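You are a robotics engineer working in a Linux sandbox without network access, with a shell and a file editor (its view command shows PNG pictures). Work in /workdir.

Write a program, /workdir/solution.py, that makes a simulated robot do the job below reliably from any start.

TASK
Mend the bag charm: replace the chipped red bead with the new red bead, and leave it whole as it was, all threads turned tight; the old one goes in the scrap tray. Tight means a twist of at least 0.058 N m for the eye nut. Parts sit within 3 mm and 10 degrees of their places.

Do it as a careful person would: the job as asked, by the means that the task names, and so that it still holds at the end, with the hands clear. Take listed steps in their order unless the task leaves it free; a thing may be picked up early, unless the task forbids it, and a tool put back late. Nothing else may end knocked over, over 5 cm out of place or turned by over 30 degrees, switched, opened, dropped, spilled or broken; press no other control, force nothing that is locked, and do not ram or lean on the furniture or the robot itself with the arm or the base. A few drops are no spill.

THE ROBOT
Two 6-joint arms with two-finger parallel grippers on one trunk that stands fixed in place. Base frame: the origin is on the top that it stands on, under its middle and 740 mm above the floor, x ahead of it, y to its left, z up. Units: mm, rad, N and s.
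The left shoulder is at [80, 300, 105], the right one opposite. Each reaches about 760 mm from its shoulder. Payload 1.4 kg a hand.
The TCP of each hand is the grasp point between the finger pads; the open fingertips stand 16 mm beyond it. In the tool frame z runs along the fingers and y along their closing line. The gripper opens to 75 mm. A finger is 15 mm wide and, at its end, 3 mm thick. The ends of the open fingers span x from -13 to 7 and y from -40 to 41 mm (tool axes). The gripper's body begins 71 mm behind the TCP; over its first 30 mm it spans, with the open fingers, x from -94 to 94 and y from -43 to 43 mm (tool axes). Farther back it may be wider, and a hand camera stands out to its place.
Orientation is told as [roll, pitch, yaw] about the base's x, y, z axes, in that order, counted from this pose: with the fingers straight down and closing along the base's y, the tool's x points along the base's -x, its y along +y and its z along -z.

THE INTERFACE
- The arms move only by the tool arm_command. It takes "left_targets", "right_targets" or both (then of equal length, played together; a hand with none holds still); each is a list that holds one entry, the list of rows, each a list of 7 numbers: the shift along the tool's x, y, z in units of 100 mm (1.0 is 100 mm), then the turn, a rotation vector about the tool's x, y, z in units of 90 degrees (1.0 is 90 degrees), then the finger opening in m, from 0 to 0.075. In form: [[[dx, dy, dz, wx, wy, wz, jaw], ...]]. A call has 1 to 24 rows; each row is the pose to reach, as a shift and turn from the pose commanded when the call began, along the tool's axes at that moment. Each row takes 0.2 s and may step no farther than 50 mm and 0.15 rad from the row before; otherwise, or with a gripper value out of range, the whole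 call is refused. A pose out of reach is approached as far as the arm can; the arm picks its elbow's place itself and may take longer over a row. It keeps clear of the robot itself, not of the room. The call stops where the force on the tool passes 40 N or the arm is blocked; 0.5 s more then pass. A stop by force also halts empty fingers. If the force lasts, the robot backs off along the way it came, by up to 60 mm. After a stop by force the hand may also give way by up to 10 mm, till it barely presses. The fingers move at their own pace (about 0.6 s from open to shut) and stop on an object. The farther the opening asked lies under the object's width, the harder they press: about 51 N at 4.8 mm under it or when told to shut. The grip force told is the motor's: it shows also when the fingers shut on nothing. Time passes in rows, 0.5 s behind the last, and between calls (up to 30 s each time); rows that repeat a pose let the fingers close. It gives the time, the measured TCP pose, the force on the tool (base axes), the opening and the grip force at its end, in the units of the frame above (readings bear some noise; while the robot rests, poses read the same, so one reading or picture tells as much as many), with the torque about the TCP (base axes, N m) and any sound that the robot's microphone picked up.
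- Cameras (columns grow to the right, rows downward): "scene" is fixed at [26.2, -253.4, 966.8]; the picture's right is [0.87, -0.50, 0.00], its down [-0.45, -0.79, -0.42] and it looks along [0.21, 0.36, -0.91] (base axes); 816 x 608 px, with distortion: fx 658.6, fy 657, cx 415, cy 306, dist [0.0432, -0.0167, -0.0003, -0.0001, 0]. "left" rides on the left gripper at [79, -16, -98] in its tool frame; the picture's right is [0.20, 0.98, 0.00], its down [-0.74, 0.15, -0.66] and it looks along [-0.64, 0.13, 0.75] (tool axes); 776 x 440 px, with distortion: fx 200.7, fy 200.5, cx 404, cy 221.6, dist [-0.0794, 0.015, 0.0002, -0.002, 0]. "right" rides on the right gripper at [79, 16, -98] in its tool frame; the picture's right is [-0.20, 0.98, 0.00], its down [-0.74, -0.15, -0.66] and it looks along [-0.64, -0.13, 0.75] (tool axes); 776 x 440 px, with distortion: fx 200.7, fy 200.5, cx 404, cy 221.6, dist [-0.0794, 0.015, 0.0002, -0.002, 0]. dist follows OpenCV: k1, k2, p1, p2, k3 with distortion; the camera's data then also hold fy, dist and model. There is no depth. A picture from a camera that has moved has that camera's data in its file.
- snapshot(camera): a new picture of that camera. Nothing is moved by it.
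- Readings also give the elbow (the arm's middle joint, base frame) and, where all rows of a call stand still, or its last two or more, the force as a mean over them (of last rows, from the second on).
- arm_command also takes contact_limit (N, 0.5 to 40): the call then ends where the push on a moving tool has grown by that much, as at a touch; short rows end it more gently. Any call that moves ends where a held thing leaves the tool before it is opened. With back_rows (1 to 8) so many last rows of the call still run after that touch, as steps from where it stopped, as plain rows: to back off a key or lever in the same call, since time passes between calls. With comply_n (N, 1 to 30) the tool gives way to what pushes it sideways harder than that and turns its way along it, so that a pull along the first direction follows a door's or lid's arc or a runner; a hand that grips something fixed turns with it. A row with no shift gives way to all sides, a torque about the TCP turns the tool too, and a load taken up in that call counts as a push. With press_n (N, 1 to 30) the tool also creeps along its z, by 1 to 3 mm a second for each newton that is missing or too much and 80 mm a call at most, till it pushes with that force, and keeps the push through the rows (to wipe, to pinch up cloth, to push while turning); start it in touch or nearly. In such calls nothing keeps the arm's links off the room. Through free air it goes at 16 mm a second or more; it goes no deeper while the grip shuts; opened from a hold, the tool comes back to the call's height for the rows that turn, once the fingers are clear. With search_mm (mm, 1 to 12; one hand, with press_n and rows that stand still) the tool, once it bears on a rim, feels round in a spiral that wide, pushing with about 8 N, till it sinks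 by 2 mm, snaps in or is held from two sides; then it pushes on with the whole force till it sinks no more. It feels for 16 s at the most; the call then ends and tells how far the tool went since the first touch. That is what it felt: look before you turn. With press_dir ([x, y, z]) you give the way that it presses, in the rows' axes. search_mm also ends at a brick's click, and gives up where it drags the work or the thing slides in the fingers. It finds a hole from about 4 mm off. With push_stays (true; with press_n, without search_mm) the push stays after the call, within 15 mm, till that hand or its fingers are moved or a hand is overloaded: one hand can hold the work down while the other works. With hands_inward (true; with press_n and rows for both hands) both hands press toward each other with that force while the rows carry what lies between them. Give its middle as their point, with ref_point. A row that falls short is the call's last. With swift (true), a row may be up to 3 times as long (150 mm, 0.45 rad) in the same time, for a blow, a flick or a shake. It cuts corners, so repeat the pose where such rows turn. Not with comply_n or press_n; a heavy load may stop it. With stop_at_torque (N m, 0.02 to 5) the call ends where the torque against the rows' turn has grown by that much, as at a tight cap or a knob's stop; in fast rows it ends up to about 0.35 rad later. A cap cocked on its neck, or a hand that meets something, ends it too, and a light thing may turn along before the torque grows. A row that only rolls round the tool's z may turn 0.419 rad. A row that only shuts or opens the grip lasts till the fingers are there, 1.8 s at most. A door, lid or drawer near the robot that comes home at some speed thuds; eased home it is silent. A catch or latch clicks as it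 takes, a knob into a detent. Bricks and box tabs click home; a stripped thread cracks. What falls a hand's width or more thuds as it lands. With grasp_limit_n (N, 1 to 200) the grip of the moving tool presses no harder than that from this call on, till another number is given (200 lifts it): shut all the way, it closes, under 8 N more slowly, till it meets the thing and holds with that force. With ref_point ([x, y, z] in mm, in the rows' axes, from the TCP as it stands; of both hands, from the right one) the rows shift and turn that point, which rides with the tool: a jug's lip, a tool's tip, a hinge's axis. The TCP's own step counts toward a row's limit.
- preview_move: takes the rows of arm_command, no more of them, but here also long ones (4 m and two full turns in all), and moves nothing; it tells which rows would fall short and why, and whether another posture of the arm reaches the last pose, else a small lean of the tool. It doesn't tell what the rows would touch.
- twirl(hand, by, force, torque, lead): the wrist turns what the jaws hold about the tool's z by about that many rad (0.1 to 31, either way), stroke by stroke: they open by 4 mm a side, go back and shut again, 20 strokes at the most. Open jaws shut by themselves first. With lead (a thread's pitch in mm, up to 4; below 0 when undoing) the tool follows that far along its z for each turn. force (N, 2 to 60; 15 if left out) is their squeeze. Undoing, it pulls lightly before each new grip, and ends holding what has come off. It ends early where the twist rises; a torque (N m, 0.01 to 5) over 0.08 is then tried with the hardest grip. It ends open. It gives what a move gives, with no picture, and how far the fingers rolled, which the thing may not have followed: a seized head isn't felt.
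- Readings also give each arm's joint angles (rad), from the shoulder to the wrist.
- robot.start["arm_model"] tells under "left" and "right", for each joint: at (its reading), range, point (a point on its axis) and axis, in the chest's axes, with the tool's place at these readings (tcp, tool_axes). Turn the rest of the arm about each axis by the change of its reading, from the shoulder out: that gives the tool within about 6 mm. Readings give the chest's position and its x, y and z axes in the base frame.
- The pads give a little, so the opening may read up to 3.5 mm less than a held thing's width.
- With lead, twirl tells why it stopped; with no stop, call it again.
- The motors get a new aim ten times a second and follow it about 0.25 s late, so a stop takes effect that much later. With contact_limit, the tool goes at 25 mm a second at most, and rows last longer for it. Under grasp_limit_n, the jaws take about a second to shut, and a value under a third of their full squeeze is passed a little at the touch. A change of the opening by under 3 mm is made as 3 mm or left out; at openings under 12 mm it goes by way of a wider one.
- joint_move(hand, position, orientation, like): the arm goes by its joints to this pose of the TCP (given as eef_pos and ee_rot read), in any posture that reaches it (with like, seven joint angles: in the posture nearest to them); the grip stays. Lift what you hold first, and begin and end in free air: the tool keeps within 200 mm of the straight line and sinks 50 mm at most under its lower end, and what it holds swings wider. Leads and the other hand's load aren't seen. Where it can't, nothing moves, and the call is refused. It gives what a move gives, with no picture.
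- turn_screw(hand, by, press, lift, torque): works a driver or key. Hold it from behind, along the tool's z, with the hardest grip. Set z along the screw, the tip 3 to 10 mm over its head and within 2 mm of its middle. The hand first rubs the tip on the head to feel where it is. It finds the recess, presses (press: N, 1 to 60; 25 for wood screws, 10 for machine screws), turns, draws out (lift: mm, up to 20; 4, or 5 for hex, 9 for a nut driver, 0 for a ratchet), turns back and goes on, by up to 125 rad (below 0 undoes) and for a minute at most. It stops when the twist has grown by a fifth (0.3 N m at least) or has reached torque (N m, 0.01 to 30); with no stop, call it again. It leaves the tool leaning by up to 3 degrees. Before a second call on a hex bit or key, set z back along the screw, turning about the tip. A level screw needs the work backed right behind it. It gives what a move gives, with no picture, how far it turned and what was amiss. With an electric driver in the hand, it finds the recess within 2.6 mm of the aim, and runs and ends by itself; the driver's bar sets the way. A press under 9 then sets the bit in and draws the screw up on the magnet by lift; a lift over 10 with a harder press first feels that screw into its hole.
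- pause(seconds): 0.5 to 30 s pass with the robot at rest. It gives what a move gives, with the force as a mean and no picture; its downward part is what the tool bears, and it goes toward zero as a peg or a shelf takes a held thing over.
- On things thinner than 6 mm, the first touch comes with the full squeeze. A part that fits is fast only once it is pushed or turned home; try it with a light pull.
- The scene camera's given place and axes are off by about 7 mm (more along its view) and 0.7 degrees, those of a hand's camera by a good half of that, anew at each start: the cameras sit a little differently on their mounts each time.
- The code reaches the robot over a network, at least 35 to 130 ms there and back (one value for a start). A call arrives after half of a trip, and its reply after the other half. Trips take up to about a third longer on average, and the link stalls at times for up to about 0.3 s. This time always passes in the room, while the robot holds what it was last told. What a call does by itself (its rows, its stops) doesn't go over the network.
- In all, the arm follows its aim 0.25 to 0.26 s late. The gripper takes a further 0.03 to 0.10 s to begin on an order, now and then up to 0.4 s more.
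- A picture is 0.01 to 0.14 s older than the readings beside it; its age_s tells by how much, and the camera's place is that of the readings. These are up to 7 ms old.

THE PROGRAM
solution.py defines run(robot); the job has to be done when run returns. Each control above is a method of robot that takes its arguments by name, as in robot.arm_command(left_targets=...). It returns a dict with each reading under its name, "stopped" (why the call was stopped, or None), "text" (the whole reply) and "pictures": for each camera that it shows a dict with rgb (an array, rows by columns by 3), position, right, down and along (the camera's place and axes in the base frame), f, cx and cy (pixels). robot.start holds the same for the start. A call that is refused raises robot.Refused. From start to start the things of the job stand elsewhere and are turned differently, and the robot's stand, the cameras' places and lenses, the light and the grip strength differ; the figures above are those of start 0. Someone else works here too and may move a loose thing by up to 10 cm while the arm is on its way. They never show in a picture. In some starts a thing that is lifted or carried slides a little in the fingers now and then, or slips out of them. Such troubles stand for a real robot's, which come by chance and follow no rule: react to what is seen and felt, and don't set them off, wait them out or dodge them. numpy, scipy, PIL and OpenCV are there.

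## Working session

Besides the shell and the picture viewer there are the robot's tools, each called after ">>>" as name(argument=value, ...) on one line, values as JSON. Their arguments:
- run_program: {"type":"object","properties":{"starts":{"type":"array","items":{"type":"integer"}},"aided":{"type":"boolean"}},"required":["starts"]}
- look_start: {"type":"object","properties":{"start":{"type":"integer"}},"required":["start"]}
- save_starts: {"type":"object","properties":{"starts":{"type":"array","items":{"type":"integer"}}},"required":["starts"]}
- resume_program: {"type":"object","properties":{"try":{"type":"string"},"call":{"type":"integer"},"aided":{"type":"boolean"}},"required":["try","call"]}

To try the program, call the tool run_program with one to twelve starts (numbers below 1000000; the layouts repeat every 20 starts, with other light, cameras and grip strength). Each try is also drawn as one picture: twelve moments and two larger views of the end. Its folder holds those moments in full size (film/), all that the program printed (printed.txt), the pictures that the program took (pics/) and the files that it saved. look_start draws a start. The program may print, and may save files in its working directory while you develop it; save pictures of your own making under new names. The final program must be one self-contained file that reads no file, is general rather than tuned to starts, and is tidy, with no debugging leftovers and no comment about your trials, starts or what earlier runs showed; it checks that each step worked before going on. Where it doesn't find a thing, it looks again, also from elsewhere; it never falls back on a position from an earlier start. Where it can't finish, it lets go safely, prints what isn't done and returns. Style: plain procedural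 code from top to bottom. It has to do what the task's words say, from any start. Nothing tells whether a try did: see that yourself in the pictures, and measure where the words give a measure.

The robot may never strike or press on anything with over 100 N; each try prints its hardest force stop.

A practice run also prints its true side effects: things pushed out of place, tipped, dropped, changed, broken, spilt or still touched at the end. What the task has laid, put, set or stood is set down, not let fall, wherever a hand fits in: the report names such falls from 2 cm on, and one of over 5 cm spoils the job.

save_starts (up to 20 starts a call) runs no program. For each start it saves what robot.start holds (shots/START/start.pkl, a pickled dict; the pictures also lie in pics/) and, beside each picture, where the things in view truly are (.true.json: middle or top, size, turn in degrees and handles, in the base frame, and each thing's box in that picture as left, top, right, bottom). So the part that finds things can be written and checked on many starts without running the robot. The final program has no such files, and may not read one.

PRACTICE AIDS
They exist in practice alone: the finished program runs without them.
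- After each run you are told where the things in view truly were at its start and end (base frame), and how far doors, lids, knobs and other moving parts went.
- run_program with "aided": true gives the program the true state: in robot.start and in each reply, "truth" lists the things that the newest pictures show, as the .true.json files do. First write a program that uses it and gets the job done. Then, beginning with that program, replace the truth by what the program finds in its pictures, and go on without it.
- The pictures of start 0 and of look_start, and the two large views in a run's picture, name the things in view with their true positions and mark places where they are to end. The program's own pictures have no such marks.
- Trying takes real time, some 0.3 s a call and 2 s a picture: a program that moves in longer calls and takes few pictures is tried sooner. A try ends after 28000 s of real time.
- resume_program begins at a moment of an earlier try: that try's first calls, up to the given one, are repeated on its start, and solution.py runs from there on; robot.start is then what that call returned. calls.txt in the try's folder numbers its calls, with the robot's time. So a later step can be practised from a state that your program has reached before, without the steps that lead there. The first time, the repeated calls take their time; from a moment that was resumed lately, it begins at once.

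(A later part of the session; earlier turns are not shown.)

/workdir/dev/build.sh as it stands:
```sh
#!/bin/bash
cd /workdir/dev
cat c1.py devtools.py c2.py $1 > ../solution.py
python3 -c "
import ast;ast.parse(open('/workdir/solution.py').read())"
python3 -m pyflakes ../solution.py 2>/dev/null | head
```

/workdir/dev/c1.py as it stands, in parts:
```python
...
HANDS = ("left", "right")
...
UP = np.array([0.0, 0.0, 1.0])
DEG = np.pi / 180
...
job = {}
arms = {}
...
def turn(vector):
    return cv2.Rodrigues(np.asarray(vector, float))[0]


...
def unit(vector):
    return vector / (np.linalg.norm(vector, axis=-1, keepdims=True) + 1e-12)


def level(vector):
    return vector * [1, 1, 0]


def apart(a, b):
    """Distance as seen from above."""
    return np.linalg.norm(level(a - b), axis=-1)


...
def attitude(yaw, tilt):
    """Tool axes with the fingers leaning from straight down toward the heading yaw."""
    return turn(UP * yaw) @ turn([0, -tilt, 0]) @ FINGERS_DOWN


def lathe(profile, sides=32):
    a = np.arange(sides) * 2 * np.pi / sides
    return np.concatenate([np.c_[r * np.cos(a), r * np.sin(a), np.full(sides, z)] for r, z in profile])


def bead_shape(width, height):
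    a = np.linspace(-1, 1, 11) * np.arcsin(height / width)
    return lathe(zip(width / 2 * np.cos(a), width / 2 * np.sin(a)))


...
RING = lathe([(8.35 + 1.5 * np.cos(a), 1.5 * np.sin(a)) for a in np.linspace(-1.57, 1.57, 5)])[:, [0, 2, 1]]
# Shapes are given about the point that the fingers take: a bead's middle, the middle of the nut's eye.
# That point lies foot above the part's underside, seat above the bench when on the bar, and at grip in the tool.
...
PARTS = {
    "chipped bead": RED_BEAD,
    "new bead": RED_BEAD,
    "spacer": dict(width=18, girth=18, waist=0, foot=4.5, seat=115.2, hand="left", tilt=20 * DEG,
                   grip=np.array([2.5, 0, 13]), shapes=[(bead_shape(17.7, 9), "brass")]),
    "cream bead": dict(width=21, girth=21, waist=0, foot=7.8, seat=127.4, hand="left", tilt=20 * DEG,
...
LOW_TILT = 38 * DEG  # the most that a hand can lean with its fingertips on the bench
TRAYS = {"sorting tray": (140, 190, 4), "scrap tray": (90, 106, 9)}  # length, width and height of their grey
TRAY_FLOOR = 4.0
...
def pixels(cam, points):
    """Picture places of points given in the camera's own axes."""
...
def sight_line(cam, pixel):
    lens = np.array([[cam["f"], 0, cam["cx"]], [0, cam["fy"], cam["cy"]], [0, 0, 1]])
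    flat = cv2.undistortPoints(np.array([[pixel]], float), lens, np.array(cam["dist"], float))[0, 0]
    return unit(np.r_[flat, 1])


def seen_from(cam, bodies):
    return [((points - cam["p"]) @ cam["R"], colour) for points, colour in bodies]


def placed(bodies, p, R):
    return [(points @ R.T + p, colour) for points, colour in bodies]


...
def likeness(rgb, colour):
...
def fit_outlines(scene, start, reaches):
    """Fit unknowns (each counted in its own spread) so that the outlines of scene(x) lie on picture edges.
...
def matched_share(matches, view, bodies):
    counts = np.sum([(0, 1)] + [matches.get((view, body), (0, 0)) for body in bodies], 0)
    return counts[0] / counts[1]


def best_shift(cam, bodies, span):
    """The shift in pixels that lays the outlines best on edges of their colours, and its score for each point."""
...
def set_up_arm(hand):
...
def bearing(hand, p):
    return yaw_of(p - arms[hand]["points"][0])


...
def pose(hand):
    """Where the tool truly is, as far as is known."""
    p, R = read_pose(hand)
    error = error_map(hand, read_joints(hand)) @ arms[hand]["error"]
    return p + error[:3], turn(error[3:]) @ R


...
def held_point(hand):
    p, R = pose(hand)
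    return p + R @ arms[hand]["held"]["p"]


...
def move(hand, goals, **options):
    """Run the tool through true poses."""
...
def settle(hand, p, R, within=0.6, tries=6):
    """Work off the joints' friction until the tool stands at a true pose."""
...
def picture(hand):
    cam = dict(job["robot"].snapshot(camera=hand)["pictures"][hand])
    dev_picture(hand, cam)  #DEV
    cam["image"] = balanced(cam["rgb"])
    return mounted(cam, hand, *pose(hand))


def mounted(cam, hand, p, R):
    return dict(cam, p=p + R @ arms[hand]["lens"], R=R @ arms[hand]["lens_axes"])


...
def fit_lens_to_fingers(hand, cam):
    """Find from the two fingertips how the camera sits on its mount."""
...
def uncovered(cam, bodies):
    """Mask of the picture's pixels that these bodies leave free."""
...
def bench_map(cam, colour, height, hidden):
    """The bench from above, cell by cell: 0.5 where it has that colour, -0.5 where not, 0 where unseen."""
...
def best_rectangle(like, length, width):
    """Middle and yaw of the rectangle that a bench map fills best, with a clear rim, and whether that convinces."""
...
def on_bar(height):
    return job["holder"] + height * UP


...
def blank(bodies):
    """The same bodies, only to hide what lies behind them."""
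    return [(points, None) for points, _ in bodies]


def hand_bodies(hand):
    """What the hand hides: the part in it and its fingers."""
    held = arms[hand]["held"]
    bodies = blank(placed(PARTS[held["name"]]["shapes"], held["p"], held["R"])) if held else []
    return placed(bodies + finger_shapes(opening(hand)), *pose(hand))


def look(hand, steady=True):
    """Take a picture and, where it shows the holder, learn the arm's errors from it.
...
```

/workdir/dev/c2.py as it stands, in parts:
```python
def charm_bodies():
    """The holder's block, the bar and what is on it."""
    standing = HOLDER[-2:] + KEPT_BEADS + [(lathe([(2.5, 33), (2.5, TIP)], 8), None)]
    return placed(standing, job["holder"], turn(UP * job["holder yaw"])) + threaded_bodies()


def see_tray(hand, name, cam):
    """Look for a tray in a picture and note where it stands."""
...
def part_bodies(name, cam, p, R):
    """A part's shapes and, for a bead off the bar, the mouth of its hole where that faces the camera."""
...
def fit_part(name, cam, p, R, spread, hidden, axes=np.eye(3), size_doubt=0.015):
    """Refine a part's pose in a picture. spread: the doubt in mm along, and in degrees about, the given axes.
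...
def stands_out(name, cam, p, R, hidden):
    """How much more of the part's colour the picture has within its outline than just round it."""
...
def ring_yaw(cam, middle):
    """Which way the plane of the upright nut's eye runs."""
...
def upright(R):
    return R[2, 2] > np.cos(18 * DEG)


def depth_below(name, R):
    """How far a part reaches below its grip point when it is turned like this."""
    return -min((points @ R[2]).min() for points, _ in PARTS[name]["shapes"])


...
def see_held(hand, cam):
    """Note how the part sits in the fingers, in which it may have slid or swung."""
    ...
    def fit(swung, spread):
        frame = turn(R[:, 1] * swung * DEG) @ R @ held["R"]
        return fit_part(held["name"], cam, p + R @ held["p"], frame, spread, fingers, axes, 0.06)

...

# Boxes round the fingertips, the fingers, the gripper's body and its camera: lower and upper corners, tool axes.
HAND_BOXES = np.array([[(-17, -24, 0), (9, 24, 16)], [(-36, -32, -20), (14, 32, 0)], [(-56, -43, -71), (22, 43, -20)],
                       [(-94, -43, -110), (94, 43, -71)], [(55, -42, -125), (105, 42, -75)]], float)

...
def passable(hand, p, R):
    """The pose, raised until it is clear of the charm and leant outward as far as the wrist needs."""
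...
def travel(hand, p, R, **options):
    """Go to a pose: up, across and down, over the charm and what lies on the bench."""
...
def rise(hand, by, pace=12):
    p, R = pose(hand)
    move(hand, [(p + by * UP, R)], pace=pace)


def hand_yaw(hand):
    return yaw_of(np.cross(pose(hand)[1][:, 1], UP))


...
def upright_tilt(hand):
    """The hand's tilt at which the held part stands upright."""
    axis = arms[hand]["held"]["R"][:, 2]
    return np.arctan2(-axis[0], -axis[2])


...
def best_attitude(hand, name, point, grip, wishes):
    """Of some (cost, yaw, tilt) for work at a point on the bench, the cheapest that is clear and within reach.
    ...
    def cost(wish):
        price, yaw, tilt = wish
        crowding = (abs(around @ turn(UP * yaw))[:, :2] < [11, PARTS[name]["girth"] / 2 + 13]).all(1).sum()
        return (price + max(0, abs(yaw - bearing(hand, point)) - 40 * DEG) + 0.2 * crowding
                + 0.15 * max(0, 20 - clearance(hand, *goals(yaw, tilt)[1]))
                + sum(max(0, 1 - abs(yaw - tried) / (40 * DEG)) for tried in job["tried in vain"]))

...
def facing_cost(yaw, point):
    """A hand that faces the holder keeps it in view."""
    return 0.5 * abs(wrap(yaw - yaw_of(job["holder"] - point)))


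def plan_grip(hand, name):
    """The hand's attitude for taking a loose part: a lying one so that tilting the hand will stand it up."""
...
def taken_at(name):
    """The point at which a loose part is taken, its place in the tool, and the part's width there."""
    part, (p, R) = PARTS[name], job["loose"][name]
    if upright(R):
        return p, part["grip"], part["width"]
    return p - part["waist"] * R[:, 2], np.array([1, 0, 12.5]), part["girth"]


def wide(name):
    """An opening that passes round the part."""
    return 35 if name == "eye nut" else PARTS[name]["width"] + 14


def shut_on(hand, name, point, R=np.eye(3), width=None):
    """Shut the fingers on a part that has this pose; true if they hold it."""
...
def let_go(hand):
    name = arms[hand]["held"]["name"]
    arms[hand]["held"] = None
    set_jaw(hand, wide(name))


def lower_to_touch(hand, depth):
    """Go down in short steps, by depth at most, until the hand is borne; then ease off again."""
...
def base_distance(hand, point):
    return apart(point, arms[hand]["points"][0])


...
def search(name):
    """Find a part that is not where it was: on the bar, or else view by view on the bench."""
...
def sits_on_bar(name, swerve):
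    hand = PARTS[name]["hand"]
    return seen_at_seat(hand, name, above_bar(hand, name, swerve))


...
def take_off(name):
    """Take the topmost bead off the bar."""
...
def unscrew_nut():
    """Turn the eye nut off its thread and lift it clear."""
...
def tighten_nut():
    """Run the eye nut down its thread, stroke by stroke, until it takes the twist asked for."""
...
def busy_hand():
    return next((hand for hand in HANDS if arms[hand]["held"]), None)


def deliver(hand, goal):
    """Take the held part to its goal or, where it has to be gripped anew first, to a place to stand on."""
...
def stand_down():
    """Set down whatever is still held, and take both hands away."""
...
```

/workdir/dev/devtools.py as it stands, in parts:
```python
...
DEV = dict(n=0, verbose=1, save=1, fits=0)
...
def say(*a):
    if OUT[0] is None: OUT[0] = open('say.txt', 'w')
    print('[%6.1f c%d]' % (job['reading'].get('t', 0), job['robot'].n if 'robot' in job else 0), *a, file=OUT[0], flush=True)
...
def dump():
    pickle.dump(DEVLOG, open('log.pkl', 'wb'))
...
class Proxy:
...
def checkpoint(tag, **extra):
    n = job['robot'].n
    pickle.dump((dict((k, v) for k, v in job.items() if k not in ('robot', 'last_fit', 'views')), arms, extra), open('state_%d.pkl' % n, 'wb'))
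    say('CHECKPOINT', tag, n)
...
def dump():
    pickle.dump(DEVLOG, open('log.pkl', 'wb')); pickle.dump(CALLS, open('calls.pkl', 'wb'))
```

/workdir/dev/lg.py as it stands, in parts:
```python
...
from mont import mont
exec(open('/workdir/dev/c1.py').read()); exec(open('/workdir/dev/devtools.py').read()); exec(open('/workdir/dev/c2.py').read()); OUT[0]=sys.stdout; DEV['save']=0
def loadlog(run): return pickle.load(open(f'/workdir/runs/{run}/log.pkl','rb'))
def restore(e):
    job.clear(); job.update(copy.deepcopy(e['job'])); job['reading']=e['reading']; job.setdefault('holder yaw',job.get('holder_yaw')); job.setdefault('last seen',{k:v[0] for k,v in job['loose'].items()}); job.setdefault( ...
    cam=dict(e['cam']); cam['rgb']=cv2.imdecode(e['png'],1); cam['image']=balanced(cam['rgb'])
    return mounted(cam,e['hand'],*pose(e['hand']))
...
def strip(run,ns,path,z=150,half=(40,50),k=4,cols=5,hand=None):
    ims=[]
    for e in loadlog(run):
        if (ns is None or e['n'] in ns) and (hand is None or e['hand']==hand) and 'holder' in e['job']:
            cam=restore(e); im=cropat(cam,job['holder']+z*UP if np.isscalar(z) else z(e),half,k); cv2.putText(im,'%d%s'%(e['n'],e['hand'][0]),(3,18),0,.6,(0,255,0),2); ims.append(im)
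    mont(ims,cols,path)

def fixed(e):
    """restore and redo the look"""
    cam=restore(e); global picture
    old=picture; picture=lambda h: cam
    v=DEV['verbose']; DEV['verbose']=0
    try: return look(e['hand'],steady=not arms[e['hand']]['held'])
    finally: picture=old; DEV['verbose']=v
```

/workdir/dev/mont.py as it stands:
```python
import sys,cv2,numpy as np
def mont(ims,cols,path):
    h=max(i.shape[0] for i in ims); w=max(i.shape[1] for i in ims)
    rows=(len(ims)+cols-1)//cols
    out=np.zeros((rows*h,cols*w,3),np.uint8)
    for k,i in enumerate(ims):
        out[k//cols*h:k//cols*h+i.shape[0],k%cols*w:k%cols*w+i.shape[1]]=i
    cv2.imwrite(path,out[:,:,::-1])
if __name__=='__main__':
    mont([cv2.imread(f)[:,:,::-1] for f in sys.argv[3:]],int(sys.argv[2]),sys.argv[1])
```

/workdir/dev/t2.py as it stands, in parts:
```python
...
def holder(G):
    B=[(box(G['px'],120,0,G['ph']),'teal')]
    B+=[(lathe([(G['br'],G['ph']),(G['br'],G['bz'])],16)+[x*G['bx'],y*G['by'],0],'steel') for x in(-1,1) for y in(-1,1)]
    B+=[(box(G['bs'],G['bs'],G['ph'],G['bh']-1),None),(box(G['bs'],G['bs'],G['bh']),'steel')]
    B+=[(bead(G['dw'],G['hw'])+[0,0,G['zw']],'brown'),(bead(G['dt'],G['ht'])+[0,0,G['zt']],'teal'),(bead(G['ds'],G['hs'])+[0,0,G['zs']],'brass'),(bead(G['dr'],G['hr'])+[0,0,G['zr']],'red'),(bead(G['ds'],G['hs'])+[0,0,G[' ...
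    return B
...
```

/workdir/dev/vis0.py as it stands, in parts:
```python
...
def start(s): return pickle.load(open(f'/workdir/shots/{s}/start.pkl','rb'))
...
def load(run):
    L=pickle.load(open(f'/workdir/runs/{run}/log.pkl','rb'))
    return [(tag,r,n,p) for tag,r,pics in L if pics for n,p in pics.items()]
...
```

```bash
cd /workdir; grep -n "def see_loose" -A48 dev/c2_022.py; grep -n "def pick_up" -A45 dev/c2_022.py
```

```text
90:def see_loose(hand, name, cam):
91-    """Look for a part that stands on the bench or in a tray, and note where it is."""
92-    part, hidden = PARTS[name], hand_bodies(hand)
93-    guesses = [(place + (TRAY_FLOOR + part["foot"]) * UP, 2.5) for place in patches(cam, name, hidden + charm_bodies())]
94-    if name in job["loose"]:
95-        last = job["loose"][name][0]
96-        guesses = sorted(guesses + [(last, 1.2)], key=lambda guess: apart(guess[0], last))
97-        guesses = [guess for guess in guesses if apart(guess[0], last) < 125]
98-    for p, doubt in guesses[:6]:
99-        if any(apart(p, place) < 18 for other, (place, _) in job["loose"].items() if other != name):
100-            continue
101-        R = turn(UP * ring_yaw(cam, p)) if name == "eye nut" else np.eye(3)
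102-        p, R, share = fit_part(name, cam, p, R, [2.5 * doubt, 2.5 * doubt, doubt, 1, 1, 15], hidden)
103-        if share > (0.4 if name == "chipped bead" else 0.55):
104-            job["loose"][name] = p, R
105-            say("LOOSE", name, p - job["holder"], round(share, 2))  #DEV
106-            return True
107-    return False
108-
109-
110-def see_held(hand, cam):
111-    """Check that the part is still in the fingers, and note how it sits there."""
112-    held = arms[hand]["held"]
113-    if abs(opening(hand) - PARTS[held["name"]]["width"] + 1) > 3 or opening(hand) < 1:
114-        return False
115-    p, R = pose(hand)
116-    middle, frame, share = fit_part(held["name"], cam, p + R @ held["p"], R @ held["R"], [2, 0.5, 3, 1, 2, 1],
117-                                    placed(finger_shapes(opening(hand)), p, R), turn(UP * hand_yaw(hand)), 0.06)
118-    if share > 0.5:
119-        held.update(p=R.T @ (middle - p), R=R.T @ frame)
120-    say("HELD", held["name"], held["p"], (R @ held["R"])[:2, 2] / DEG, round(share, 2), opening(hand))  #DEV
121-    return True
122-
123-
124-def bar_rise(hand, cam):
125-    """How far the bar has come up out of its socket."""
126-    beads = placed(KEPT_BEADS, job["holder"], np.eye(3)) + bar_bodies(job["threaded"])
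127-    hidden = seen_from(cam, hand_bodies(hand))
128-
129-    def scene(x):
130-        return [(cam, seen_from(cam, placed(beads, x * [0.8, 0.8, 5], np.eye(3))) + hidden)]
131-
132-    fits = [fit_outlines(scene, [0, 0, start], [5, 3, 2, 1.5]) for start in (0, 1, 2)]
133-    x, _, matches = max(fits, key=lambda fit: matched_share(fit[2], 0, range(len(beads))))
134-    say("RISE", x * [0.8, 0.8, 5], round(matched_share(matches, 0, range(len(beads))), 2))  #DEV
135-    return 5 * x[2]
136-
137-
138-# ---------------------------------------------------------------- moving about
446:def pick_up(name):
447-    """Take a part that stands on the bench or in a tray."""
448-    part = PARTS[name]
449-    hand = part["hand"]
450-    for _ in range(6):
451-        point, R = job["loose"][name]
452-        yaw = choose_yaw(name, point, yaw_of(R[:, 0]) if name == "eye nut" else None)
453-        travel(hand, *grip_pose(name, point + 50 * UP, yaw), jaw=wide(name))
454-        if not see_loose(hand, name, look(hand)) or apart(job["loose"][name][0], point) > 20:
455-            continue
456-        move(hand, [grip_pose(name, job["loose"][name][0] + z * UP, yaw) for z in (40, 4)], pace=14, rest=1)
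457-        point = job["loose"][name][0]
458-        if not see_loose(hand, name, picture(hand)) or apart(job["loose"][name][0], point) > 8:
459-            continue
460-        point = job["loose"][name][0]
461-        settle(hand, *grip_pose(name, point, yaw), within=0.9, tries=3)
462-        if shut_on(name, point):
463-            del job["loose"][name]
464-            p, R = pose(hand)
465-            move(hand, [(p + 45 * UP, R)], pace=12)
466-            return see_held(hand, picture(hand))
467-        let_go(name)
468-    return False
469-
470-
471-def over_tip(name):
472-    """Bring the held part's hole down over the tip of the bar."""
473-    part = PARTS[name]
474-    hand, yaw = part["hand"], bearing(part["hand"], job["holder"])
475-    travel(hand, *carry_pose(hand, on_bar(TIP + part["foot"] + 10), yaw))
476-    look(hand)
477-    for ahead, aside in ((0, 0), (0, 0), (2.5, 0), (-2.5, 0), (0, 2.5), (0, -2.5), (5, 0), (-5, 0)):
478-        aim = on_bar(TIP + part["foot"]) + turn(UP * yaw) @ [ahead, aside, 0]
479-        for _ in range(3):
480-            settle(hand, *carry_pose(hand, aim + 4 * UP, yaw), within=0.8, tries=3)
481-            if not see_held(hand, look(hand)):
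482-                return False
483-            if apart(held_point(hand), aim) < 0.9:
484-                break
485-        off = held_point(hand) - aim  #DEV
486-        move(hand, [carry_pose(hand, aim - 6 * UP, yaw)], pace=2)
487-        say("PUSH", name, (ahead, aside), off, held_point(hand) - aim, job["reading"][hand + "_ft_force"])  #DEV
488-        if held_point(hand)[2] < aim[2] - 2.3:
489-            return True
490-        # The part rests on the tip, and its height there tells how far along the line of sight it sits.
491-        cam = look(hand, steady=False)
```

```bash
cd /workdir/dev; cat > rep.py <<'EOF'
"""usage: python3 rep.py file < new functions ; replaces top-level defs by name; '#AFTER name' before a new def inserts it; '#DELETE name'"""
import sys,re
path=sys.argv[1]; src=open(path).read(); new=sys.stdin.read()
def span(src,name):
    m=re.search(r'^def %s\(.*?(?=^\S)'%re.escape(name), src+'\nX', re.S|re.M)
    m2=re.search(r'^def %s\('%re.escape(name), src, re.M)
    if not m2: return None
    rest=src[m2.end():]
    e=re.search(r'\n\n\n(?=\S)', rest)
    return m2.start(), (m2.end()+e.start()) if e else len(src.rstrip('\n'))
for block in re.split(r'\n\n\n(?=\S)', new.strip('\n')):
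    after=None
    if block.startswith('#DELETE'):
        for name in block.split()[1:]:
            a,b=span(src,name); src=src[:a]+src[b+3:]
        continue
    if block.startswith('#AFTER'):
        head,block=block.split('\n',1); after=head.split()[1]
    name=re.match(r'def (\w+)',block).group(1)
    s=span(src,name)
    if s and after: src=src[:s[0]]+src[s[1]+3:]; s=None
    if s: src=src[:s[0]]+block+src[s[1]:]
    else:
        a,b=span(src,after); src=src[:b]+'\n\n\n'+block+src[b:]
open(path,'w').write(src)
EOF
cp c2.py c2_pre.py
python3 rep.py c2.py <<'EOF'
def resting(name, R, cam, ray, waist=None):
    """Where a part rests that is turned like this, if its waist is seen along this ray."""
    waist = -(PARTS[name]["waist"] if waist is None else waist) * R[:, 2]
    height = TRAY_FLOOR + depth_below(name, R) + waist[2]
    return cam["p"] + ray * (height - cam["p"][2]) / ray[2] - waist


def patches(cam, name, hidden):
    """Sight lines to the patches on the bench that have the part's colour and about its size."""
    points, colour = PARTS[name]["shapes"][0]
    area = 0.8 * np.ptp(points[:, 0]) * np.ptp(points[:, 2])
    like = likeness(cam["image"], colour) * uncovered(cam, hidden)
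    rays = []
    for least in (0.5, 0.9):
        mask = cv2.morphologyEx(np.uint8(like > least), cv2.MORPH_OPEN, np.ones((3, 3)))
        _, _, stats, middles = cv2.connectedComponentsWithStats(mask)
        for count, middle in zip(stats[1:, cv2.CC_STAT_AREA], middles[1:]):
            own = sight_line(cam, middle)
            ray = cam["R"] @ own
            if count < 12 or ray[2] > -0.35 or own[2] < 0.55 or any(np.linalg.norm(ray - other) < 0.025 for other in rays):
                continue
            place = resting(name, np.eye(3), cam, ray)
            size = count * (np.linalg.norm(place - cam["p"]) / cam["f"]) ** 2 * own[2] ** 3
            if (0.3 < size / area < 3.5 and place[0] < job["holder"][0] + 245
                    and min(base_distance(hand, place) for hand in HANDS) > 110):
                rays.append(ray)
    return rays


def fit_any_way(name, cam, ray, hidden):
    """The pose, standing or lying, that best explains a patch, and the share of its outline that is borne out."""
    fits = []
    for waist in np.arange(PARTS[name]["waist"], -1, -4):
        p = resting(name, np.eye(3), cam, ray, waist)
        R = turn(UP * ring_yaw(cam, p)) if name == "eye nut" else np.eye(3)
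        fits.append(fit_part(name, cam, p, R, [5, 5, 2.5, 1, 1, 25], hidden))
    standing = max(fits, key=lambda fit: fit[2])
    if standing[2] > 0.85:
        return standing
    leans, rolls = ((90,), (-35, 0, 35)) if name == "eye nut" else ((45, 68, 90), (0,))
    ways = [Rotation.from_euler("ZXZ", (yaw, lean, roll), degrees=True).as_matrix()
            for yaw in range(0, 360, 20) for lean in leans for roll in rolls]
    screens = seen_from(cam, blank(hidden))

    def promise(R):
        p = resting(name, R, cam, ray)
        return -best_shift(cam, seen_from(cam, placed(part_bodies(name, cam, p, R), p, R)) + screens, 7)[1]

    fits = [fit_part(name, cam, resting(name, R, cam, ray), R, [4, 4, 2.5, 10, 10, 10], hidden)
            for R in sorted(ways, key=promise)[:5]]
    p, R, share = max(fits, key=lambda fit: fit[2])
    if name != "eye nut" and R[2, 2] < 0:
        R = R * [1, -1, -1]
    return (p, R, share) if share > standing[2] + 0.08 and R[2, 2] < np.cos(30 * DEG) else standing


#AFTER fit_any_way
def in_clear_view(cam, p):
    """Whether a place is so near, and so close to the picture's middle, that a part's pose can be told there."""
    own = (p - cam["p"]) @ cam["R"]
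    return np.linalg.norm(own) < 200 and unit(own)[2] > np.cos(35 * DEG)


#AFTER in_clear_view
def finds(hand, name, cam):
    """The poses in which a picture seems to show the part, the nearest to where it was last seen first."""
    hidden = hand_bodies(hand)
    others = {other: at for other, at in job["loose"].items() if other != name}
    known = [body for other, (p, R) in others.items() for body in placed(PARTS[other]["shapes"], p, 1.15 * R)]
    last = job["last seen"].get(name, job["holder"])
    rays = patches(cam, name, hidden + known + charm_bodies())
    found = []
    for ray in sorted(rays, key=lambda ray: apart(resting(name, np.eye(3), cam, ray), last))[:6]:
        p, R, share = fit_any_way(name, cam, ray, hidden)
        say("CAND", name, p - job["holder"], R[:, 2], round(share, 2), round(stands_out(name, cam, p, R, hidden), 2))  #DEV
        job.setdefault("dev", []).append((name, p, R, share, stands_out(name, cam, p, R, hidden), job.get("last_fit", [0, [], 0, []])))  #DEV
        taken = [place for place, _ in list(others.values()) + found]
        if (share > PARTS[name]["least share"] and stands_out(name, cam, p, R, hidden) > 0.33
                and all(apart(p, place) > 12 for place in taken)):
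            found.append((p, R))
    return found


def see_loose(hand, name, cam):
    """Whether a part still rests about where it was; if so, note its pose anew."""
    p, R = job["loose"][name]
    if name == "eye nut" and upright(R):
        R = turn(UP * ring_yaw(cam, p))
    p, R, share = fit_part(name, cam, p, R, [3, 3, 1.2] + ([1, 1, 15] if upright(R) else [6, 6, 6]), hand_bodies(hand))
    say("LOOSE", name, p - job["holder"], R[:, 2], round(share, 2))  #DEV
    if share > PARTS[name]["least share"]:
        job["loose"][name], job["last seen"][name] = (p, R), p
    return share > PARTS[name]["least share"]
EOF
python3 - <<'EOF'
import re
s=open('/workdir/dev/c1.py').read()
print(s[s.index('# Shapes are given'):s.index('TIP = ')])
EOF
python3 - <<'EOF'
import pickle
L=pickle.load(open('/workdir/runs/023_start41/calls.pkl','rb'))
for c in L[::-1]:
    if 'truth' in c[3]:
        t=c[3]['truth']; t=t.get('things',t) if isinstance(t,dict) else t
        for x in t: print({k:v for k,v in x.items() if k not in ('box',)})
        break
EOF
grep TRUTH /workdir/runs/023_start*/say.txt
```

```text
# Shapes are given about the point that the fingers take: a bead's middle, the middle of the nut's eye.
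# That point lies foot above the part's underside, seat above the bench when on the bar, and at grip in the tool.
# A part that lies on its side is taken across its girth, waist below that point.
RED_BEAD = dict(width=27, girth=27, waist=0, foot=11.3, seat=98.8, hand="right", tilt=28 * DEG,
                grip=np.array([1, 0, 11.5]), shapes=[(bead_shape(26.9, 22.6), "red")])
PARTS = {
    "chipped bead": RED_BEAD,
    "new bead": RED_BEAD,
    "spacer": dict(width=18, girth=18, waist=0, foot=4.5, seat=115.2, hand="left", tilt=20 * DEG,
                   grip=np.array([2.5, 0, 13]), shapes=[(bead_shape(17.7, 9), "brass")]),
    "cream bead": dict(width=21, girth=21, waist=0, foot=7.8, seat=127.4, hand="left", tilt=20 * DEG,
                       grip=np.array([1, 0, 12]), shapes=[(bead_shape(20.8, 15.4), "cream")]),
    "eye nut": dict(width=3, girth=15, waist=16.5, foot=21.9, seat=157.7, hand="left", tilt=28 * DEG,
                    grip=np.array([1, 0, 11.5]), shapes=[(lathe([(7.45, -21.9), (7.45, -11)]), "brass"), (RING, "brass")]),
}

{'name': 'wooden bead', 'centre': [254.0, 50.0, 50.0], 'size': [21.0, 21.0, 18.0], 'yaw': -84.0, 'tilt': 0, 'foot_top_z': [41.0, 59.0]}
{'name': 'turquoise bead', 'centre': [254.0, 50.0, 69.0], 'size': [24.0, 24.0, 20.0], 'yaw': -84.0, 'tilt': 0, 'foot_top_z': [59.0, 79.0]}
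{'name': 'brass spacer bead', 'centre': [254.0, 50.0, 83.0], 'size': [18.0, 18.0, 9.0], 'yaw': -83.0, 'tilt': 0, 'foot_top_z': [79.0, 88.0]}
{'name': 'red bead', 'centre': [290.0, -64.0, 17.0], 'size': [27.0, 27.0, 23.0], 'yaw': -88.0, 'tilt': 63, 'foot_top_z': [-3.0, 38.0]}
{'name': 'brass spacer bead', 'centre': [236.0, 134.0, 8.0], 'size': [18.0, 18.0, 9.0], 'yaw': -26.0, 'tilt': 96, 'foot_top_z': [-4.0, 20.0]}
{'name': 'cream bead', 'centre': [275.0, 166.0, 12.0], 'size': [21.0, 21.0, 16.0], 'yaw': -78.0, 'tilt': 0, 'foot_top_z': [4.0, 20.0]}
{'name': 'eye nut', 'centre': [269.0, 122.0, 16.0], 'size': [21.0, 15.0, 32.0], 'yaw': 17.0, 'tilt': 0, 'foot_top_z': [0.0, 32.0]}
{'name': 'chipped red bead', 'centre': [270.0, -46.0, 17.0], 'size': [27.0, 27.0, 23.0], 'yaw': -38.0, 'tilt': 98, 'foot_top_z': [-3.0, 36.0]}
{'name': 'charm scrap', 'top': [280.0, -210.0, 4.0], 'size': [94.0, 79.0], 'yaw': -90.0}
{'name': 'bead sorting tray', 'centre': [285.0, 245.0, 5.0], 'size': [200.0, 150.0, 9.0], 'yaw': -90.0, 'tilt': 0, 'foot_top_z': [0.0, 9.0]}
{'name': 'scrap tray', 'centre': [280.0, -210.0, 9.0], 'size': [100.0, 85.0, 18.0], 'yaw': -90.0, 'tilt': 0, 'foot_top_z': [0.0, 18.0]}
{'name': 'charm bar', 'centre': [255.0, 50.0, 80.0], 'size': [14.0, 14.0, 127.0], 'yaw': -89.0, 'tilt': 0, 'foot_top_z': [17.0, 144.0]}
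{'name': 'new bead tray', 'centre': [301.0, -62.0, 5.0], 'size': [80.0, 80.0, 9.0], 'yaw': -71.0, 'tilt': 0, 'foot_top_z': [0.0, 9.0]}
{'name': 'leaflet', 'centre': [618.0, 51.0, 203.0], 'size': [420.0, 193.0, 265.0], 'yaw': -90.0, 'tilt': 0, 'foot_top_z': [70.0, 335.0]}
/workdir/runs/023_start41/say.txt:[ 300.3 c214] TRUTH eye nut [14. 72. 16.] 17.0 0 [0.0, 32.0]
/workdir/runs/023_start41/say.txt:[ 306.5 c218] TRUTH cream bead [ 20. 116.  12.] -78.0 0 [4.0, 20.0]
/workdir/runs/023_start41/say.txt:[ 311.9 c222] TRUTH spacer [-19.  84.   8.] -26.0 96 [-4.0, 20.0]
/workdir/runs/023_start41/say.txt:[ 332.7 c235] TRUTH chipped bead [ 15. -96.  17.] -38.0 98 [-3.0, 36.0]
/workdir/runs/023_start41/say.txt:[ 339.6 c239] TRUTH new bead [  35. -114.   17.] -88.0 63 [-3.0, 38.0]
/workdir/runs/023_start43/say.txt:[ 301.9 c208] TRUTH eye nut [ 5. 78.  8.] -19.0 88 [-4.0, 19.0]
/workdir/runs/023_start43/say.txt:[ 307.7 c212] TRUTH spacer [ 3. 47. 13.] -84.0 0 [8.0, 17.0]
/workdir/runs/023_start53/say.txt:[ 296.4 c218] TRUTH eye nut [-23.  65.  10.] 141.0 79 [-4.0, 23.0]
/workdir/runs/023_start53/say.txt:[ 303.0 c222] TRUTH cream bead [23. 83.  8.] -108.0 0 [0.0, 16.0]
/workdir/runs/023_start53/say.txt:[ 308.2 c226] TRUTH spacer [  0.   0. 115.] -90.0 0 [111.0, 120.0]
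/workdir/runs/023_start53/say.txt:[ 323.4 c235] TRUTH chipped bead [  25. -123.   16.] -132.0 99 [-3.0, 36.0]
/workdir/runs/023_start53/say.txt:[ 329.4 c239] TRUTH new bead [  59. -136.   16.] -83.0 0 [4.0, 27.0]
```

```bash
cd /workdir/dev; sed -i 's/\["least share"\]/["least"]/g' c2.py
python3 - <<'EOF'
s=open('/workdir/dev/c1.py').read()
a,b=s.index('# Shapes are given'),s.index('TIP = ')
s=s[:a]+'''# Shapes are given about the point that the fingers take: a bead's middle, the middle of the nut's eye.
# That point lies foot above the part's underside, seat above the bench when on the bar, and at grip in the tool.
# A part that lies on its side is taken across its girth, waist below that point.
# A part counts as seen where a picture bears out at least that share of its outline.
RED_BEAD = dict(width=27, girth=27, waist=0, foot=11.3, seat=98.8, hand="right", tilt=28 * DEG,
                grip=np.array([1, 0, 11.5]), shapes=[(bead_shape(26.9, 22.6), "red")])
PARTS = {
    "chipped bead": dict(RED_BEAD, least=0.3),
    "new bead": dict(RED_BEAD, least=0.55),
    "spacer": dict(width=18, girth=18, waist=0, foot=4.5, seat=115.2, hand="left", tilt=20 * DEG, least=0.55,
                   grip=np.array([2.5, 0, 13]), shapes=[(bead_shape(17.7, 9), "brass")]),
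    "cream bead": dict(width=21, girth=21, waist=0, foot=7.8, seat=127.4, hand="left", tilt=20 * DEG, least=0.55,
                       grip=np.array([1, 0, 12]), shapes=[(bead_shape(20.8, 15.4), "cream")]),
    "eye nut": dict(width=3, girth=15, waist=16.5, foot=21.9, seat=157.7, hand="left", tilt=28 * DEG, least=0.55,
                    grip=np.array([1, 0, 11.5]), shapes=[(lathe([(7.45, -21.9), (7.45, -11)]), "brass"), (RING, "brass")]),
}
'''+s[b:]
open('/workdir/dev/c1.py','w').write(s)
EOF
python3 rep.py c2.py <<'EOF'
#AFTER depth_below
def in_tray(p, tray):
    middle, yaw = job["trays"][tray]
    return (abs((p - middle) @ turn(UP * yaw))[:2] < np.array(TRAYS[tray][:2]) / 2 - 2).all()


#AFTER in_tray
def floor_at(p):
    """The height of what a part rests on there; between the bench and a tray's floor where that isn't known."""
    if (abs((p - job["holder"]) @ turn(UP * job["holder yaw"]))[:2] < [40, 60]).all():
        return 7.5
    return TRAY_FLOOR if any(in_tray(p, tray) for tray in job["trays"]) else TRAY_FLOOR / 2


def resting(name, R, cam, ray, waist=None):
    """Where a part rests that is turned like this, if its waist is seen along this ray."""
    waist = -(PARTS[name]["waist"] if waist is None else waist) * R[:, 2]
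    height = depth_below(name, R) + waist[2]
    floor = floor_at(cam["p"] + ray * (TRAY_FLOOR + height - cam["p"][2]) / ray[2])
    return cam["p"] + ray * (floor + height - cam["p"][2]) / ray[2] - waist
EOF
grep -n "def in_tray" -A4 c2.py
```

```text
97:def in_tray(p, tray):
98-    middle, yaw = job["trays"][tray]
99-    return (abs((p - middle) @ turn(UP * yaw))[:2] < np.array(TRAYS[tray][:2]) / 2 - 2).all()
100-
101-
```

```bash
cd /workdir/dev; python3 rep.py c2.py <<'EOF'
#DELETE finds


#AFTER in_clear_view
def ruled_out(p):
    """Whether the part that is wanted has twice been sought at this place in vain."""
    return sum(apart(p, place) < 15 for place in job["empty places"]) > 1


#AFTER ruled_out
def see_anew(hand, name, cam):
    """Note how a part rests if the picture shows it clearly; else give the places at which it seems to be."""
    hidden = hand_bodies(hand)
    others = {other: at for other, at in job["loose"].items() if other != name}
    known = [body for other, (p, R) in others.items() for body in placed(PARTS[other]["shapes"], p, 1.15 * R)]
    last = job["last seen"].get(name, job["holder"])
    rays = patches(cam, name, hidden + known + charm_bodies())
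    leads = []
    for ray in sorted(rays, key=lambda ray: apart(resting(name, np.eye(3), cam, ray), last))[:6]:
        p, R, share = fit_any_way(name, cam, ray, hidden)
        say("CAND", name, p - job["holder"], R[:, 2], round(share, 2), round(stands_out(name, cam, p, R, hidden), 2), in_clear_view(cam, p))  #DEV
        dev_candidate(name, cam, p, R, share, hidden)  #DEV
        if (share < PARTS[name]["least"] or stands_out(name, cam, p, R, hidden) < 0.33 or ruled_out(p)
                or any(apart(p, place) < 0.8 * PARTS[name]["girth"] for place, _ in others.values())):
            continue
        if in_clear_view(cam, p):
            job["loose"][name], job["last seen"][name] = (p, R), p
            return []
        leads.append(p)
    return leads


def make_room(hand):
    job["hand at work"] = hand
    rest("right" if hand == "left" else "left")


def survey():
    """Set up both cameras, and find the holder and the trays."""
    views = [(265, 270, 35), (230, 250, 50), (300, 300, 45), (240, 330, 20), (330, 250, 65)]
    holder_known = False
    for hand, side, tray in zip(HANDS, (1, -1), TRAYS):
        lens_known = False
        job["hand at work"] = hand
        for x, y, yaw in views:
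            move(hand, [(np.array([x, side * y, 170.0]), attitude(-side * yaw * DEG, 14 * DEG))], rest=1)
            cam = picture(hand)
            lens_known = lens_known or fit_lens_to_fingers(hand, cam)
            if not lens_known:
                continue
            if not holder_known:
                like = bench_map(mounted(cam, hand, *pose(hand)), "teal", 7, hand_bodies(hand))
                job["holder"], job["holder yaw"], _ = best_rectangle(like, 80, 120)
            cam = look(hand)
            holder_known = holder_known or cam["fixed"]
            if cam["fixed"] and see_tray(hand, tray, cam):
                break
        else:
            raise RuntimeError(f"the charm's holder or the {tray} is not to be seen")


#AFTER base_distance
def hand_for(name, point):
    """The part's own hand if that reaches the point well, else the nearer one."""
    own = PARTS[name]["hand"]
    return own if base_distance(own, point) < 520 else min(HANDS, key=lambda hand: base_distance(hand, point))


def look_down_on(hand, point, height, swerve=0.0):
    make_room(hand)
    travel(hand, *passable(hand, level(point) + height * UP, attitude(bearing(hand, point) + swerve, 14 * DEG)), jaw=60)
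    return look(hand)


def search(name):
    """Find a part whose place isn't known: on the bar, or on the bench view by view, with a close look at each lead."""
    last = job["last seen"].get(name)
    swerve = (0, 30, -30)[job["setbacks"] % 3] * DEG
    hand = job["hand at work"]
    leads = see_anew(hand, name, look(hand))
    if name in job["loose"]:
        return
    if last is None:
        last = job["holder"]
    elif apart(last, job["holder"]) < 30 and sits_on_bar(name, swerve):
        job["threaded"].append(name)
        return
    elif apart(last, job["holder"]) > 30:
        leads.append(last)
    spots = [np.array([x, y, 0.0]) for x in (130, 270, 410) for y in range(-540, 541, 180)]
    spots = sorted(spots, key=lambda spot: apart(spot, last))
    while (leads or spots) and name not in job["loose"]:
        spot, close = (leads.pop(0), True) if leads else (spots.pop(0), False)
        hand = hand_for(name, spot)
        if close and ruled_out(spot) or not (120 if close else 190) < base_distance(hand, spot) < 560:
            continue
        again = any(apart(spot, place) < 15 for place in job["empty places"])
        leads += see_anew(hand, name, look_down_on(hand, spot, 65 if close else 130, swerve + again * 35 * DEG))
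        if close and name not in job["loose"]:
            job["empty places"].append(spot)
    if name not in job["loose"]:
        job["empty places"] = []
        raise RuntimeError(f"the {name} is nowhere to be seen")


def pick_up(name):
    """Go for a part that rests on the bench or in a tray, and take it if it is still there."""
    hand = hand_for(name, job["loose"][name][0])
    make_room(hand)
    R = plan_grip(hand, name)

    def goal(height):
        point, grip, _ = taken_at(name)
        return point - R @ grip + height * UP, R

    travel(hand, *goal(50), jaw=wide(name))
    if not see_loose(hand, name, look(hand)):
        del job["loose"][name]
        raise RuntimeError(f"the {name} is no longer where it was seen")
    move(hand, [goal(40), goal(4)], pace=14, rest=1)
    if see_loose(hand, name, picture(hand)):
        settle(hand, *goal(0), within=0.9, tries=3)
        shut_on(hand, name, *job["loose"][name], taken_at(name)[2])
    place, _ = job["loose"].pop(name)
    rise(hand, 45)
    if not arms[hand]["held"]:
        job["empty places"].append(place)
        job["vain headings"].append(job["heading"])
        raise RuntimeError(f"the {name} could not be picked up")
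    if name == "new bead":
        job.setdefault("bead's stand", level(place))
    see_held(hand, picture(hand))


def free_spot(hand, tray):
    """Where a part is to stand: in a tray or, with none given, where the new bead stood or beyond the holder."""
    if tray == "scrap tray":
        return job["trays"][tray][0]
    if tray is None:
        spare = job["holder"] + [105, -30, 0]
        best = job.get("bead's stand", spare)
        spots = [best, spare]
    else:
        (middle, yaw), best = job["trays"][tray], job["holder"]
        length, width = np.array(TRAYS[tray][:2]) / 2 - 30
        spots = [middle + turn(UP * yaw) @ [u, v, 0]
                 for u in np.linspace(-length, length, 9) for v in np.linspace(-width, width, 14)]
    return min(spots, key=lambda spot: apart(spot, best) + 5 * max(0, 215 - base_distance(hand, spot))
               + sum(10 * max(0, 55 - apart(spot, p)) for p, _ in job["loose"].values()))


def put_down(hand, tray):
    """Set the held part down, as nearly upright as the hand can, and see where it has come to rest."""
    held = arms[hand]["held"]
    name = held["name"]
    see_held(hand, picture(hand))

    def goal(height):
        return spot + (floor_at(spot) + depth_below(name, R @ held["R"]) + height) * UP - R @ held["p"], R

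    for _ in range(4):
        spot, wanted = free_spot(hand, tray), upright_tilt(hand)
        tilts = np.unique(np.clip(np.r_[wanted, np.linspace(-LOW_TILT, LOW_TILT, 11)], -LOW_TILT, LOW_TILT))
        wishes = [(5 * abs(tilt - wanted) + facing_cost(yaw, spot), yaw, tilt)
                  for yaw in headings(hand, spot) for tilt in tilts]
        R = best_attitude(hand, name, spot + (TRAY_FLOOR + PARTS[name]["foot"]) * UP, held["p"], wishes)
        travel(hand, *goal(60))
        cam = look(hand)
        see_held(hand, cam)
        if tray is None:
            break
        for other in [other for other, (p, _) in job["loose"].items() if apart(p, spot) < 130]:
            if not see_loose(hand, other, cam):
                see_anew(hand, other, cam)
        before = job["trays"][tray][0]
        if not see_tray(hand, tray, cam):
            job["vain headings"].append(job["heading"])
        elif apart(job["trays"][tray][0], before) < 12 and all(apart(p, spot) > 35 for p, _ in job["loose"].values()):
            spot = spot + job["trays"][tray][0] - before
            break
    else:
        raise RuntimeError(f"no free place in the {tray} is to be seen")
    move(hand, [goal(7)], pace=15, rest=1)
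    see_held(hand, look(hand))
    lower_to_touch(hand, 22)
    say("PUT", name, held_point(hand) - job["holder"], pose(hand)[1] @ held["R"][:, 2])  #DEV
    if held_point(hand)[2] - depth_below(name, pose(hand)[1] @ held["R"]) > TRAY_FLOOR + 12:
        rise(hand, 30)
        raise RuntimeError(f"something is in the way of the {name}")
    job["loose"][name] = held_point(hand), turn(UP * hand_yaw(hand))
    let_go(hand)
    rise(hand, 45)
    if not held["straight"] or not see_loose(hand, name, look(hand)):
        del job["loose"][name]


def regroup(name):
    """After a setback: let go of a part that is on the bar and have it looked for; have a held one gripped anew."""
    hand = busy_hand()
    job["setbacks"] += 1
    if name in job["threaded"]:
        if hand:
            let_go(hand)
        job["threaded"].remove(name)
        job["last seen"][name] = on_bar(PARTS[name]["seat"])
    elif hand:
        arms[hand]["held"]["straight"] = False
        job["vain headings"].append(job["heading"])


#AFTER regroup
def advance(name, goal):
    """Take the next step that brings a part toward its goal; true once it is there."""
    if name in job["threaded"]:
        if goal == "bar":
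            if name == "eye nut":
                tighten_nut()
            return True
        if name == "eye nut":
            unscrew_nut()
        else:
            take_off(name)
    elif busy_hand():
        deliver(busy_hand(), goal)
    elif name not in job["loose"]:
        search(name)
    elif goal == "aside" or goal == "scrap tray" and in_tray(job["loose"][name][0], goal):
        return True
    else:
        pick_up(name)
    return False


def bring(name, goal):
    """Get a part from wherever it is onto the "bar", into the "scrap tray" or just "aside"."""
    job.update({"setbacks": 0, "vain headings": [], "empty places": []})
    for _ in range(50):
        try:
            if advance(name, goal):
                return
        except (RuntimeError, job["robot"].Refused) as trouble:
            print(f"Setback: {trouble}.")
            say("SETBACK", trouble)  #DEV
            regroup(name)
            if job["setbacks"] > 9:
                break
    raise RuntimeError(f"the {name} could not be brought to its place")


def check_scrap():
    """Look once more whether the chipped bead lies in the scrap tray, and fetch it back if not."""
    cam = look_down_on("right", job["loose"]["chipped bead"][0], 65)
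    see_tray("right", "scrap tray", cam)
    if not see_loose("right", "chipped bead", cam):
        del job["loose"]["chipped bead"]
    bring("chipped bead", "scrap tray")


def run(robot):
    robot = Proxy(robot)  #DEV
    job.update({"robot": robot, "reading": robot.start, "trays": {}, "loose": {}, "last seen": {},
                "threaded": ["chipped bead", "spacer", "cream bead", "eye nut"], "heading": 0.0,
                "nut height": PARTS["eye nut"]["seat"], "nut yaw": 0.0})
    for hand in HANDS:
        set_up_arm(hand)
    steps = [("new bead", "aside"), ("eye nut", "aside"), ("cream bead", "aside"), ("spacer", "aside"),
             ("chipped bead", "scrap tray"), ("new bead", "bar"), ("spacer", "bar"), ("cream bead", "bar"),
             ("eye nut", "bar")]
    try:
        survey()
        while steps:
            bring(*steps[0])
            steps.pop(0)
            checkpoint(str(len(steps)))  #DEV
        check_scrap()
        print("The charm is mended, and the chipped bead lies in the scrap tray.")
    except (RuntimeError, robot.Refused) as trouble:
        print(f"Stopped: {trouble}. Not done:", "; ".join(f"{name} -> {goal}" for name, goal in steps) or "the last check")
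    if "holder" in job:
        stand_down()
    dump()  #DEV
EOF
sed -i 's/tried in vain"\]/vain headings"]/g' c2.py
python3 - <<'EOF'
s=open('/workdir/dev/c2.py').read()
s=s.replace('''[(-94, -43, -110), (94, 43, -71)], [(55, -42, -125), (105, 42, -75)]], float)''','''[(-94, -43, -110), (94, 43, -71)], [(55, -42, -125), (105, 42, -75)],
                       [(-45, -45, -230), (45, 45, -110)]], float)''').replace("the gripper's body and its camera: lower","the gripper's body, its camera and the wrist: lower")
open('/workdir/dev/c2.py','w').write(s)
open('/workdir/dev/devtools.py','a').write('''def dev_candidate(*a): pass
''')
EOF
sed -i "s/job.setdefault('ruled out',\[\])/job.setdefault('empty places',[])/" lg.py
grep -n "in_tray\|ruled out\|tried in vain" c2.py; bash build.sh
cat > ev2.py <<'EOF'
import sys,glob,time,os
os.environ['OMP_NUM_THREADS']='1'
sys.path.insert(0,'/workdir/dev')
exec(open('/workdir/dev/lg.py').read())
cv2.setNumThreads(1)
from multiprocessing import Pool
def say(*a): pass
C=[]
def dev_candidate(name,cam,p,R,share,hidden):
    shapes=part_bodies(name,cam,p,R); hole=-1
    if shapes[-1][1]=='hole':
        x,_,m=fit_outlines(lambda x:[(cam,seen_from(cam,placed(shapes,p+0.01*x[0],R))+seen_from(cam,blank(hidden)))],[0],[1.5])
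        hole=matched_share(m,0,[len(shapes)-1])
    C.append((p,R,share,stands_out(name,cam,p,R,hidden),in_clear_view(cam,p),hole))
PARTS_LEAST={k:v['least'] for k,v in PARTS.items()}
for v in PARTS.values(): v['least']=2
def one(run):
    out=[]; L=loadlog(run)
    for k,e in enumerate(L):
        if 'holder' not in e['job'] or len(e['job']['trays'])<2: continue
        h=e['hand']
        cam=restore(e); z=pose(h)[0][2]; d=apart(pose(h)[0],job['holder'])
        if d<40 and k%12: continue
        if z<45: continue
        cam=fixed(e); known=dict(job['loose'])
        for name in ('eye nut','spacer','cream bead','new bead','chipped bead'):
            if name=='chipped bead' and name not in known: continue
            C.clear(); job['loose']={o:v for o,v in known.items() if o!=name}
            if name in known: job['last seen'][name]=known[name][0]
            see_anew(h,name,cam); hit=False
            for p,R,share,so,clear,hole in C:
                dd=apart(p,known[name][0]) if name in known else 999; hit|=dd<15
                out.append((run,e['n'],name,dd,share,so,np.degrees(np.arccos(min(1,R[2,2]))),np.linalg.norm(p-cam['p']),clear,hole,p-job['holder']))
            if name in known and not hit and in_clear_view(cam,known[name][0]):
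                q=(known[name][0]-cam['p'])@cam['R']; u=pixels(cam,q)
                if uncovered(cam,hand_bodies(h)+charm_bodies())[int(u[1]),int(u[0])]: out.append((run,e['n'],name,-1,0,0,0,np.linalg.norm(q),True,-1,known[name][0]-job['holder']))
    return out
runs=[os.path.basename(d) for d in sorted(glob.glob('/workdir/runs/022_start*'))]+['020_start25','020_start27']
with Pool(2) as P: res=sum(P.map(one,runs),[])
pickle.dump(res,open('/tmp/ev2.pkl','wb'))
EOF
cat > ev2r.py <<'EOF'
import pickle,numpy as np
np.set_printoptions(precision=2,suppress=True,linewidth=200)
res=pickle.load(open('/tmp/ev2.pkl','rb'))
for name in ('eye nut','spacer','cream bead','new bead','chipped bead'):
    R=[r for r in res if r[2]==name]; least=.3 if name=='chipped bead' else .55
    ok=lambda r: r[4]>least and r[5]>.33
    T=np.array([r[4:8]+r[9:10] for r in R if 0<=r[3]<15 and r[8]]); M=[r for r in R if r[3]<0]
    print(name,'clear true',len(T),'missed',len(M),'far true ok',sum(ok(r) for r in R if 0<=r[3]<15 and not r[8]),'/',sum(1 for r in R if 0<=r[3]<15 and not r[8]),'far false ok',sum(ok(r) for r in R if r[3]>=15 and not r[8]))
    print('  share',np.percentile(T[:,0],[0,5,25,50]),'out',np.percentile(T[:,1],[0,5,25,50]),'hole',np.percentile(T[:,4],[0,5,25,50]),'lying',(T[:,2]>18).sum())
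    for r in [r for r in R if 0<=r[3]<15 and r[8] and r[6]>18][:6]: print('   lying',r[0][-2:],r[1],np.array(r[4:8]+r[9:10]),r[10].round())
    P=[r for r in R if r[3]>=15 and r[8] and ok(r)]
    print('  clear false accepted',len(P))
    for r in P[::max(1,len(P)//8)]: print('    ',r[0][-2:],r[1],np.array(r[4:8]+r[9:10]),r[10].round())
    for r in M[::max(1,len(M)//5)]: print('   miss',r[0][-2:],r[1],round(r[7]),r[10].round())
EOF
time python3 ev2.py && python3 ev2r.py
```

```text
97:def in_tray(p, tray):
106:    return TRAY_FLOOR if any(in_tray(p, tray) for tray in job["trays"]) else TRAY_FLOOR / 2
361:    The headings that have been tried in vain count as dearer.
892:    elif goal == "aside" or goal == "scrap tray" and in_tray(job["loose"][name][0], goal):
eye nut clear true 131 missed 0 far true ok 53 / 54 far false ok 13
  share [0.55 0.64 0.73 0.76] out [0.35 0.43 0.58 0.62] hole [-1. -1. -1. -1.] lying 0
  clear false accepted 0
spacer clear true 28 missed 0 far true ok 11 / 19 far false ok 4
  share [0.74 0.75 0.81 0.85] out [0.44 0.48 0.62 0.7 ] hole [0.3  0.44 0.77 0.95] lying 2
   lying 21 270 [  0.86   0.71  80.07 164.83   0.3 ] [ 25. 182.  12.]
   lying 35 256 [  0.92   0.66  85.46 163.24   0.4 ] [ 40. 189.  11.]
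  clear false accepted 0
cream bead clear true 34 missed 4 far true ok 64 / 69 far false ok 73
  share [0.74 0.76 0.81 0.85] out [0.69 0.71 0.87 0.91] hole [0.07 0.79 0.86 0.95] lying 1
   lying 27 196 [  0.91   0.71  36.56 191.87   0.07] [ 72. 169.  14.]
  clear false accepted 1
     33 240 [  0.55   0.38  39.37 180.41  -1.  ] [  52. -246.   14.]
   miss 25 274 177 [  58. -102.   12.]
   miss 25 276 173 [  58. -102.   12.]
   miss 25 278 173 [  58. -102.   12.]
   miss 25 280 176 [ 74. 323.   2.]
new bead clear true 14 missed 0 far true ok 87 / 90 far false ok 0
  share [0.81 0.82 0.89 0.93] out [0.85 0.86 0.88 0.89] hole [-1.    0.21  0.87  0.91] lying 1
   lying 28 251 [  0.91   0.86  84.42 167.16  -1.  ] [ -40. -128.   16.]
  clear false accepted 0
chipped bead clear true 14 missed 0 far true ok 9 / 9 far false ok 3
  share [0.38 0.41 0.46 0.58] out [0.57 0.57 0.58 0.6 ] hole [-1.   -0.29  0.51  0.84] lying 1
   lying 27 230 [  0.62   0.61  62.85 178.49  -1.  ] [-109.   -6.   19.]
  clear false accepted 0
real	2m45.068s
user	4m34.584s
sys	0m8.498s
```

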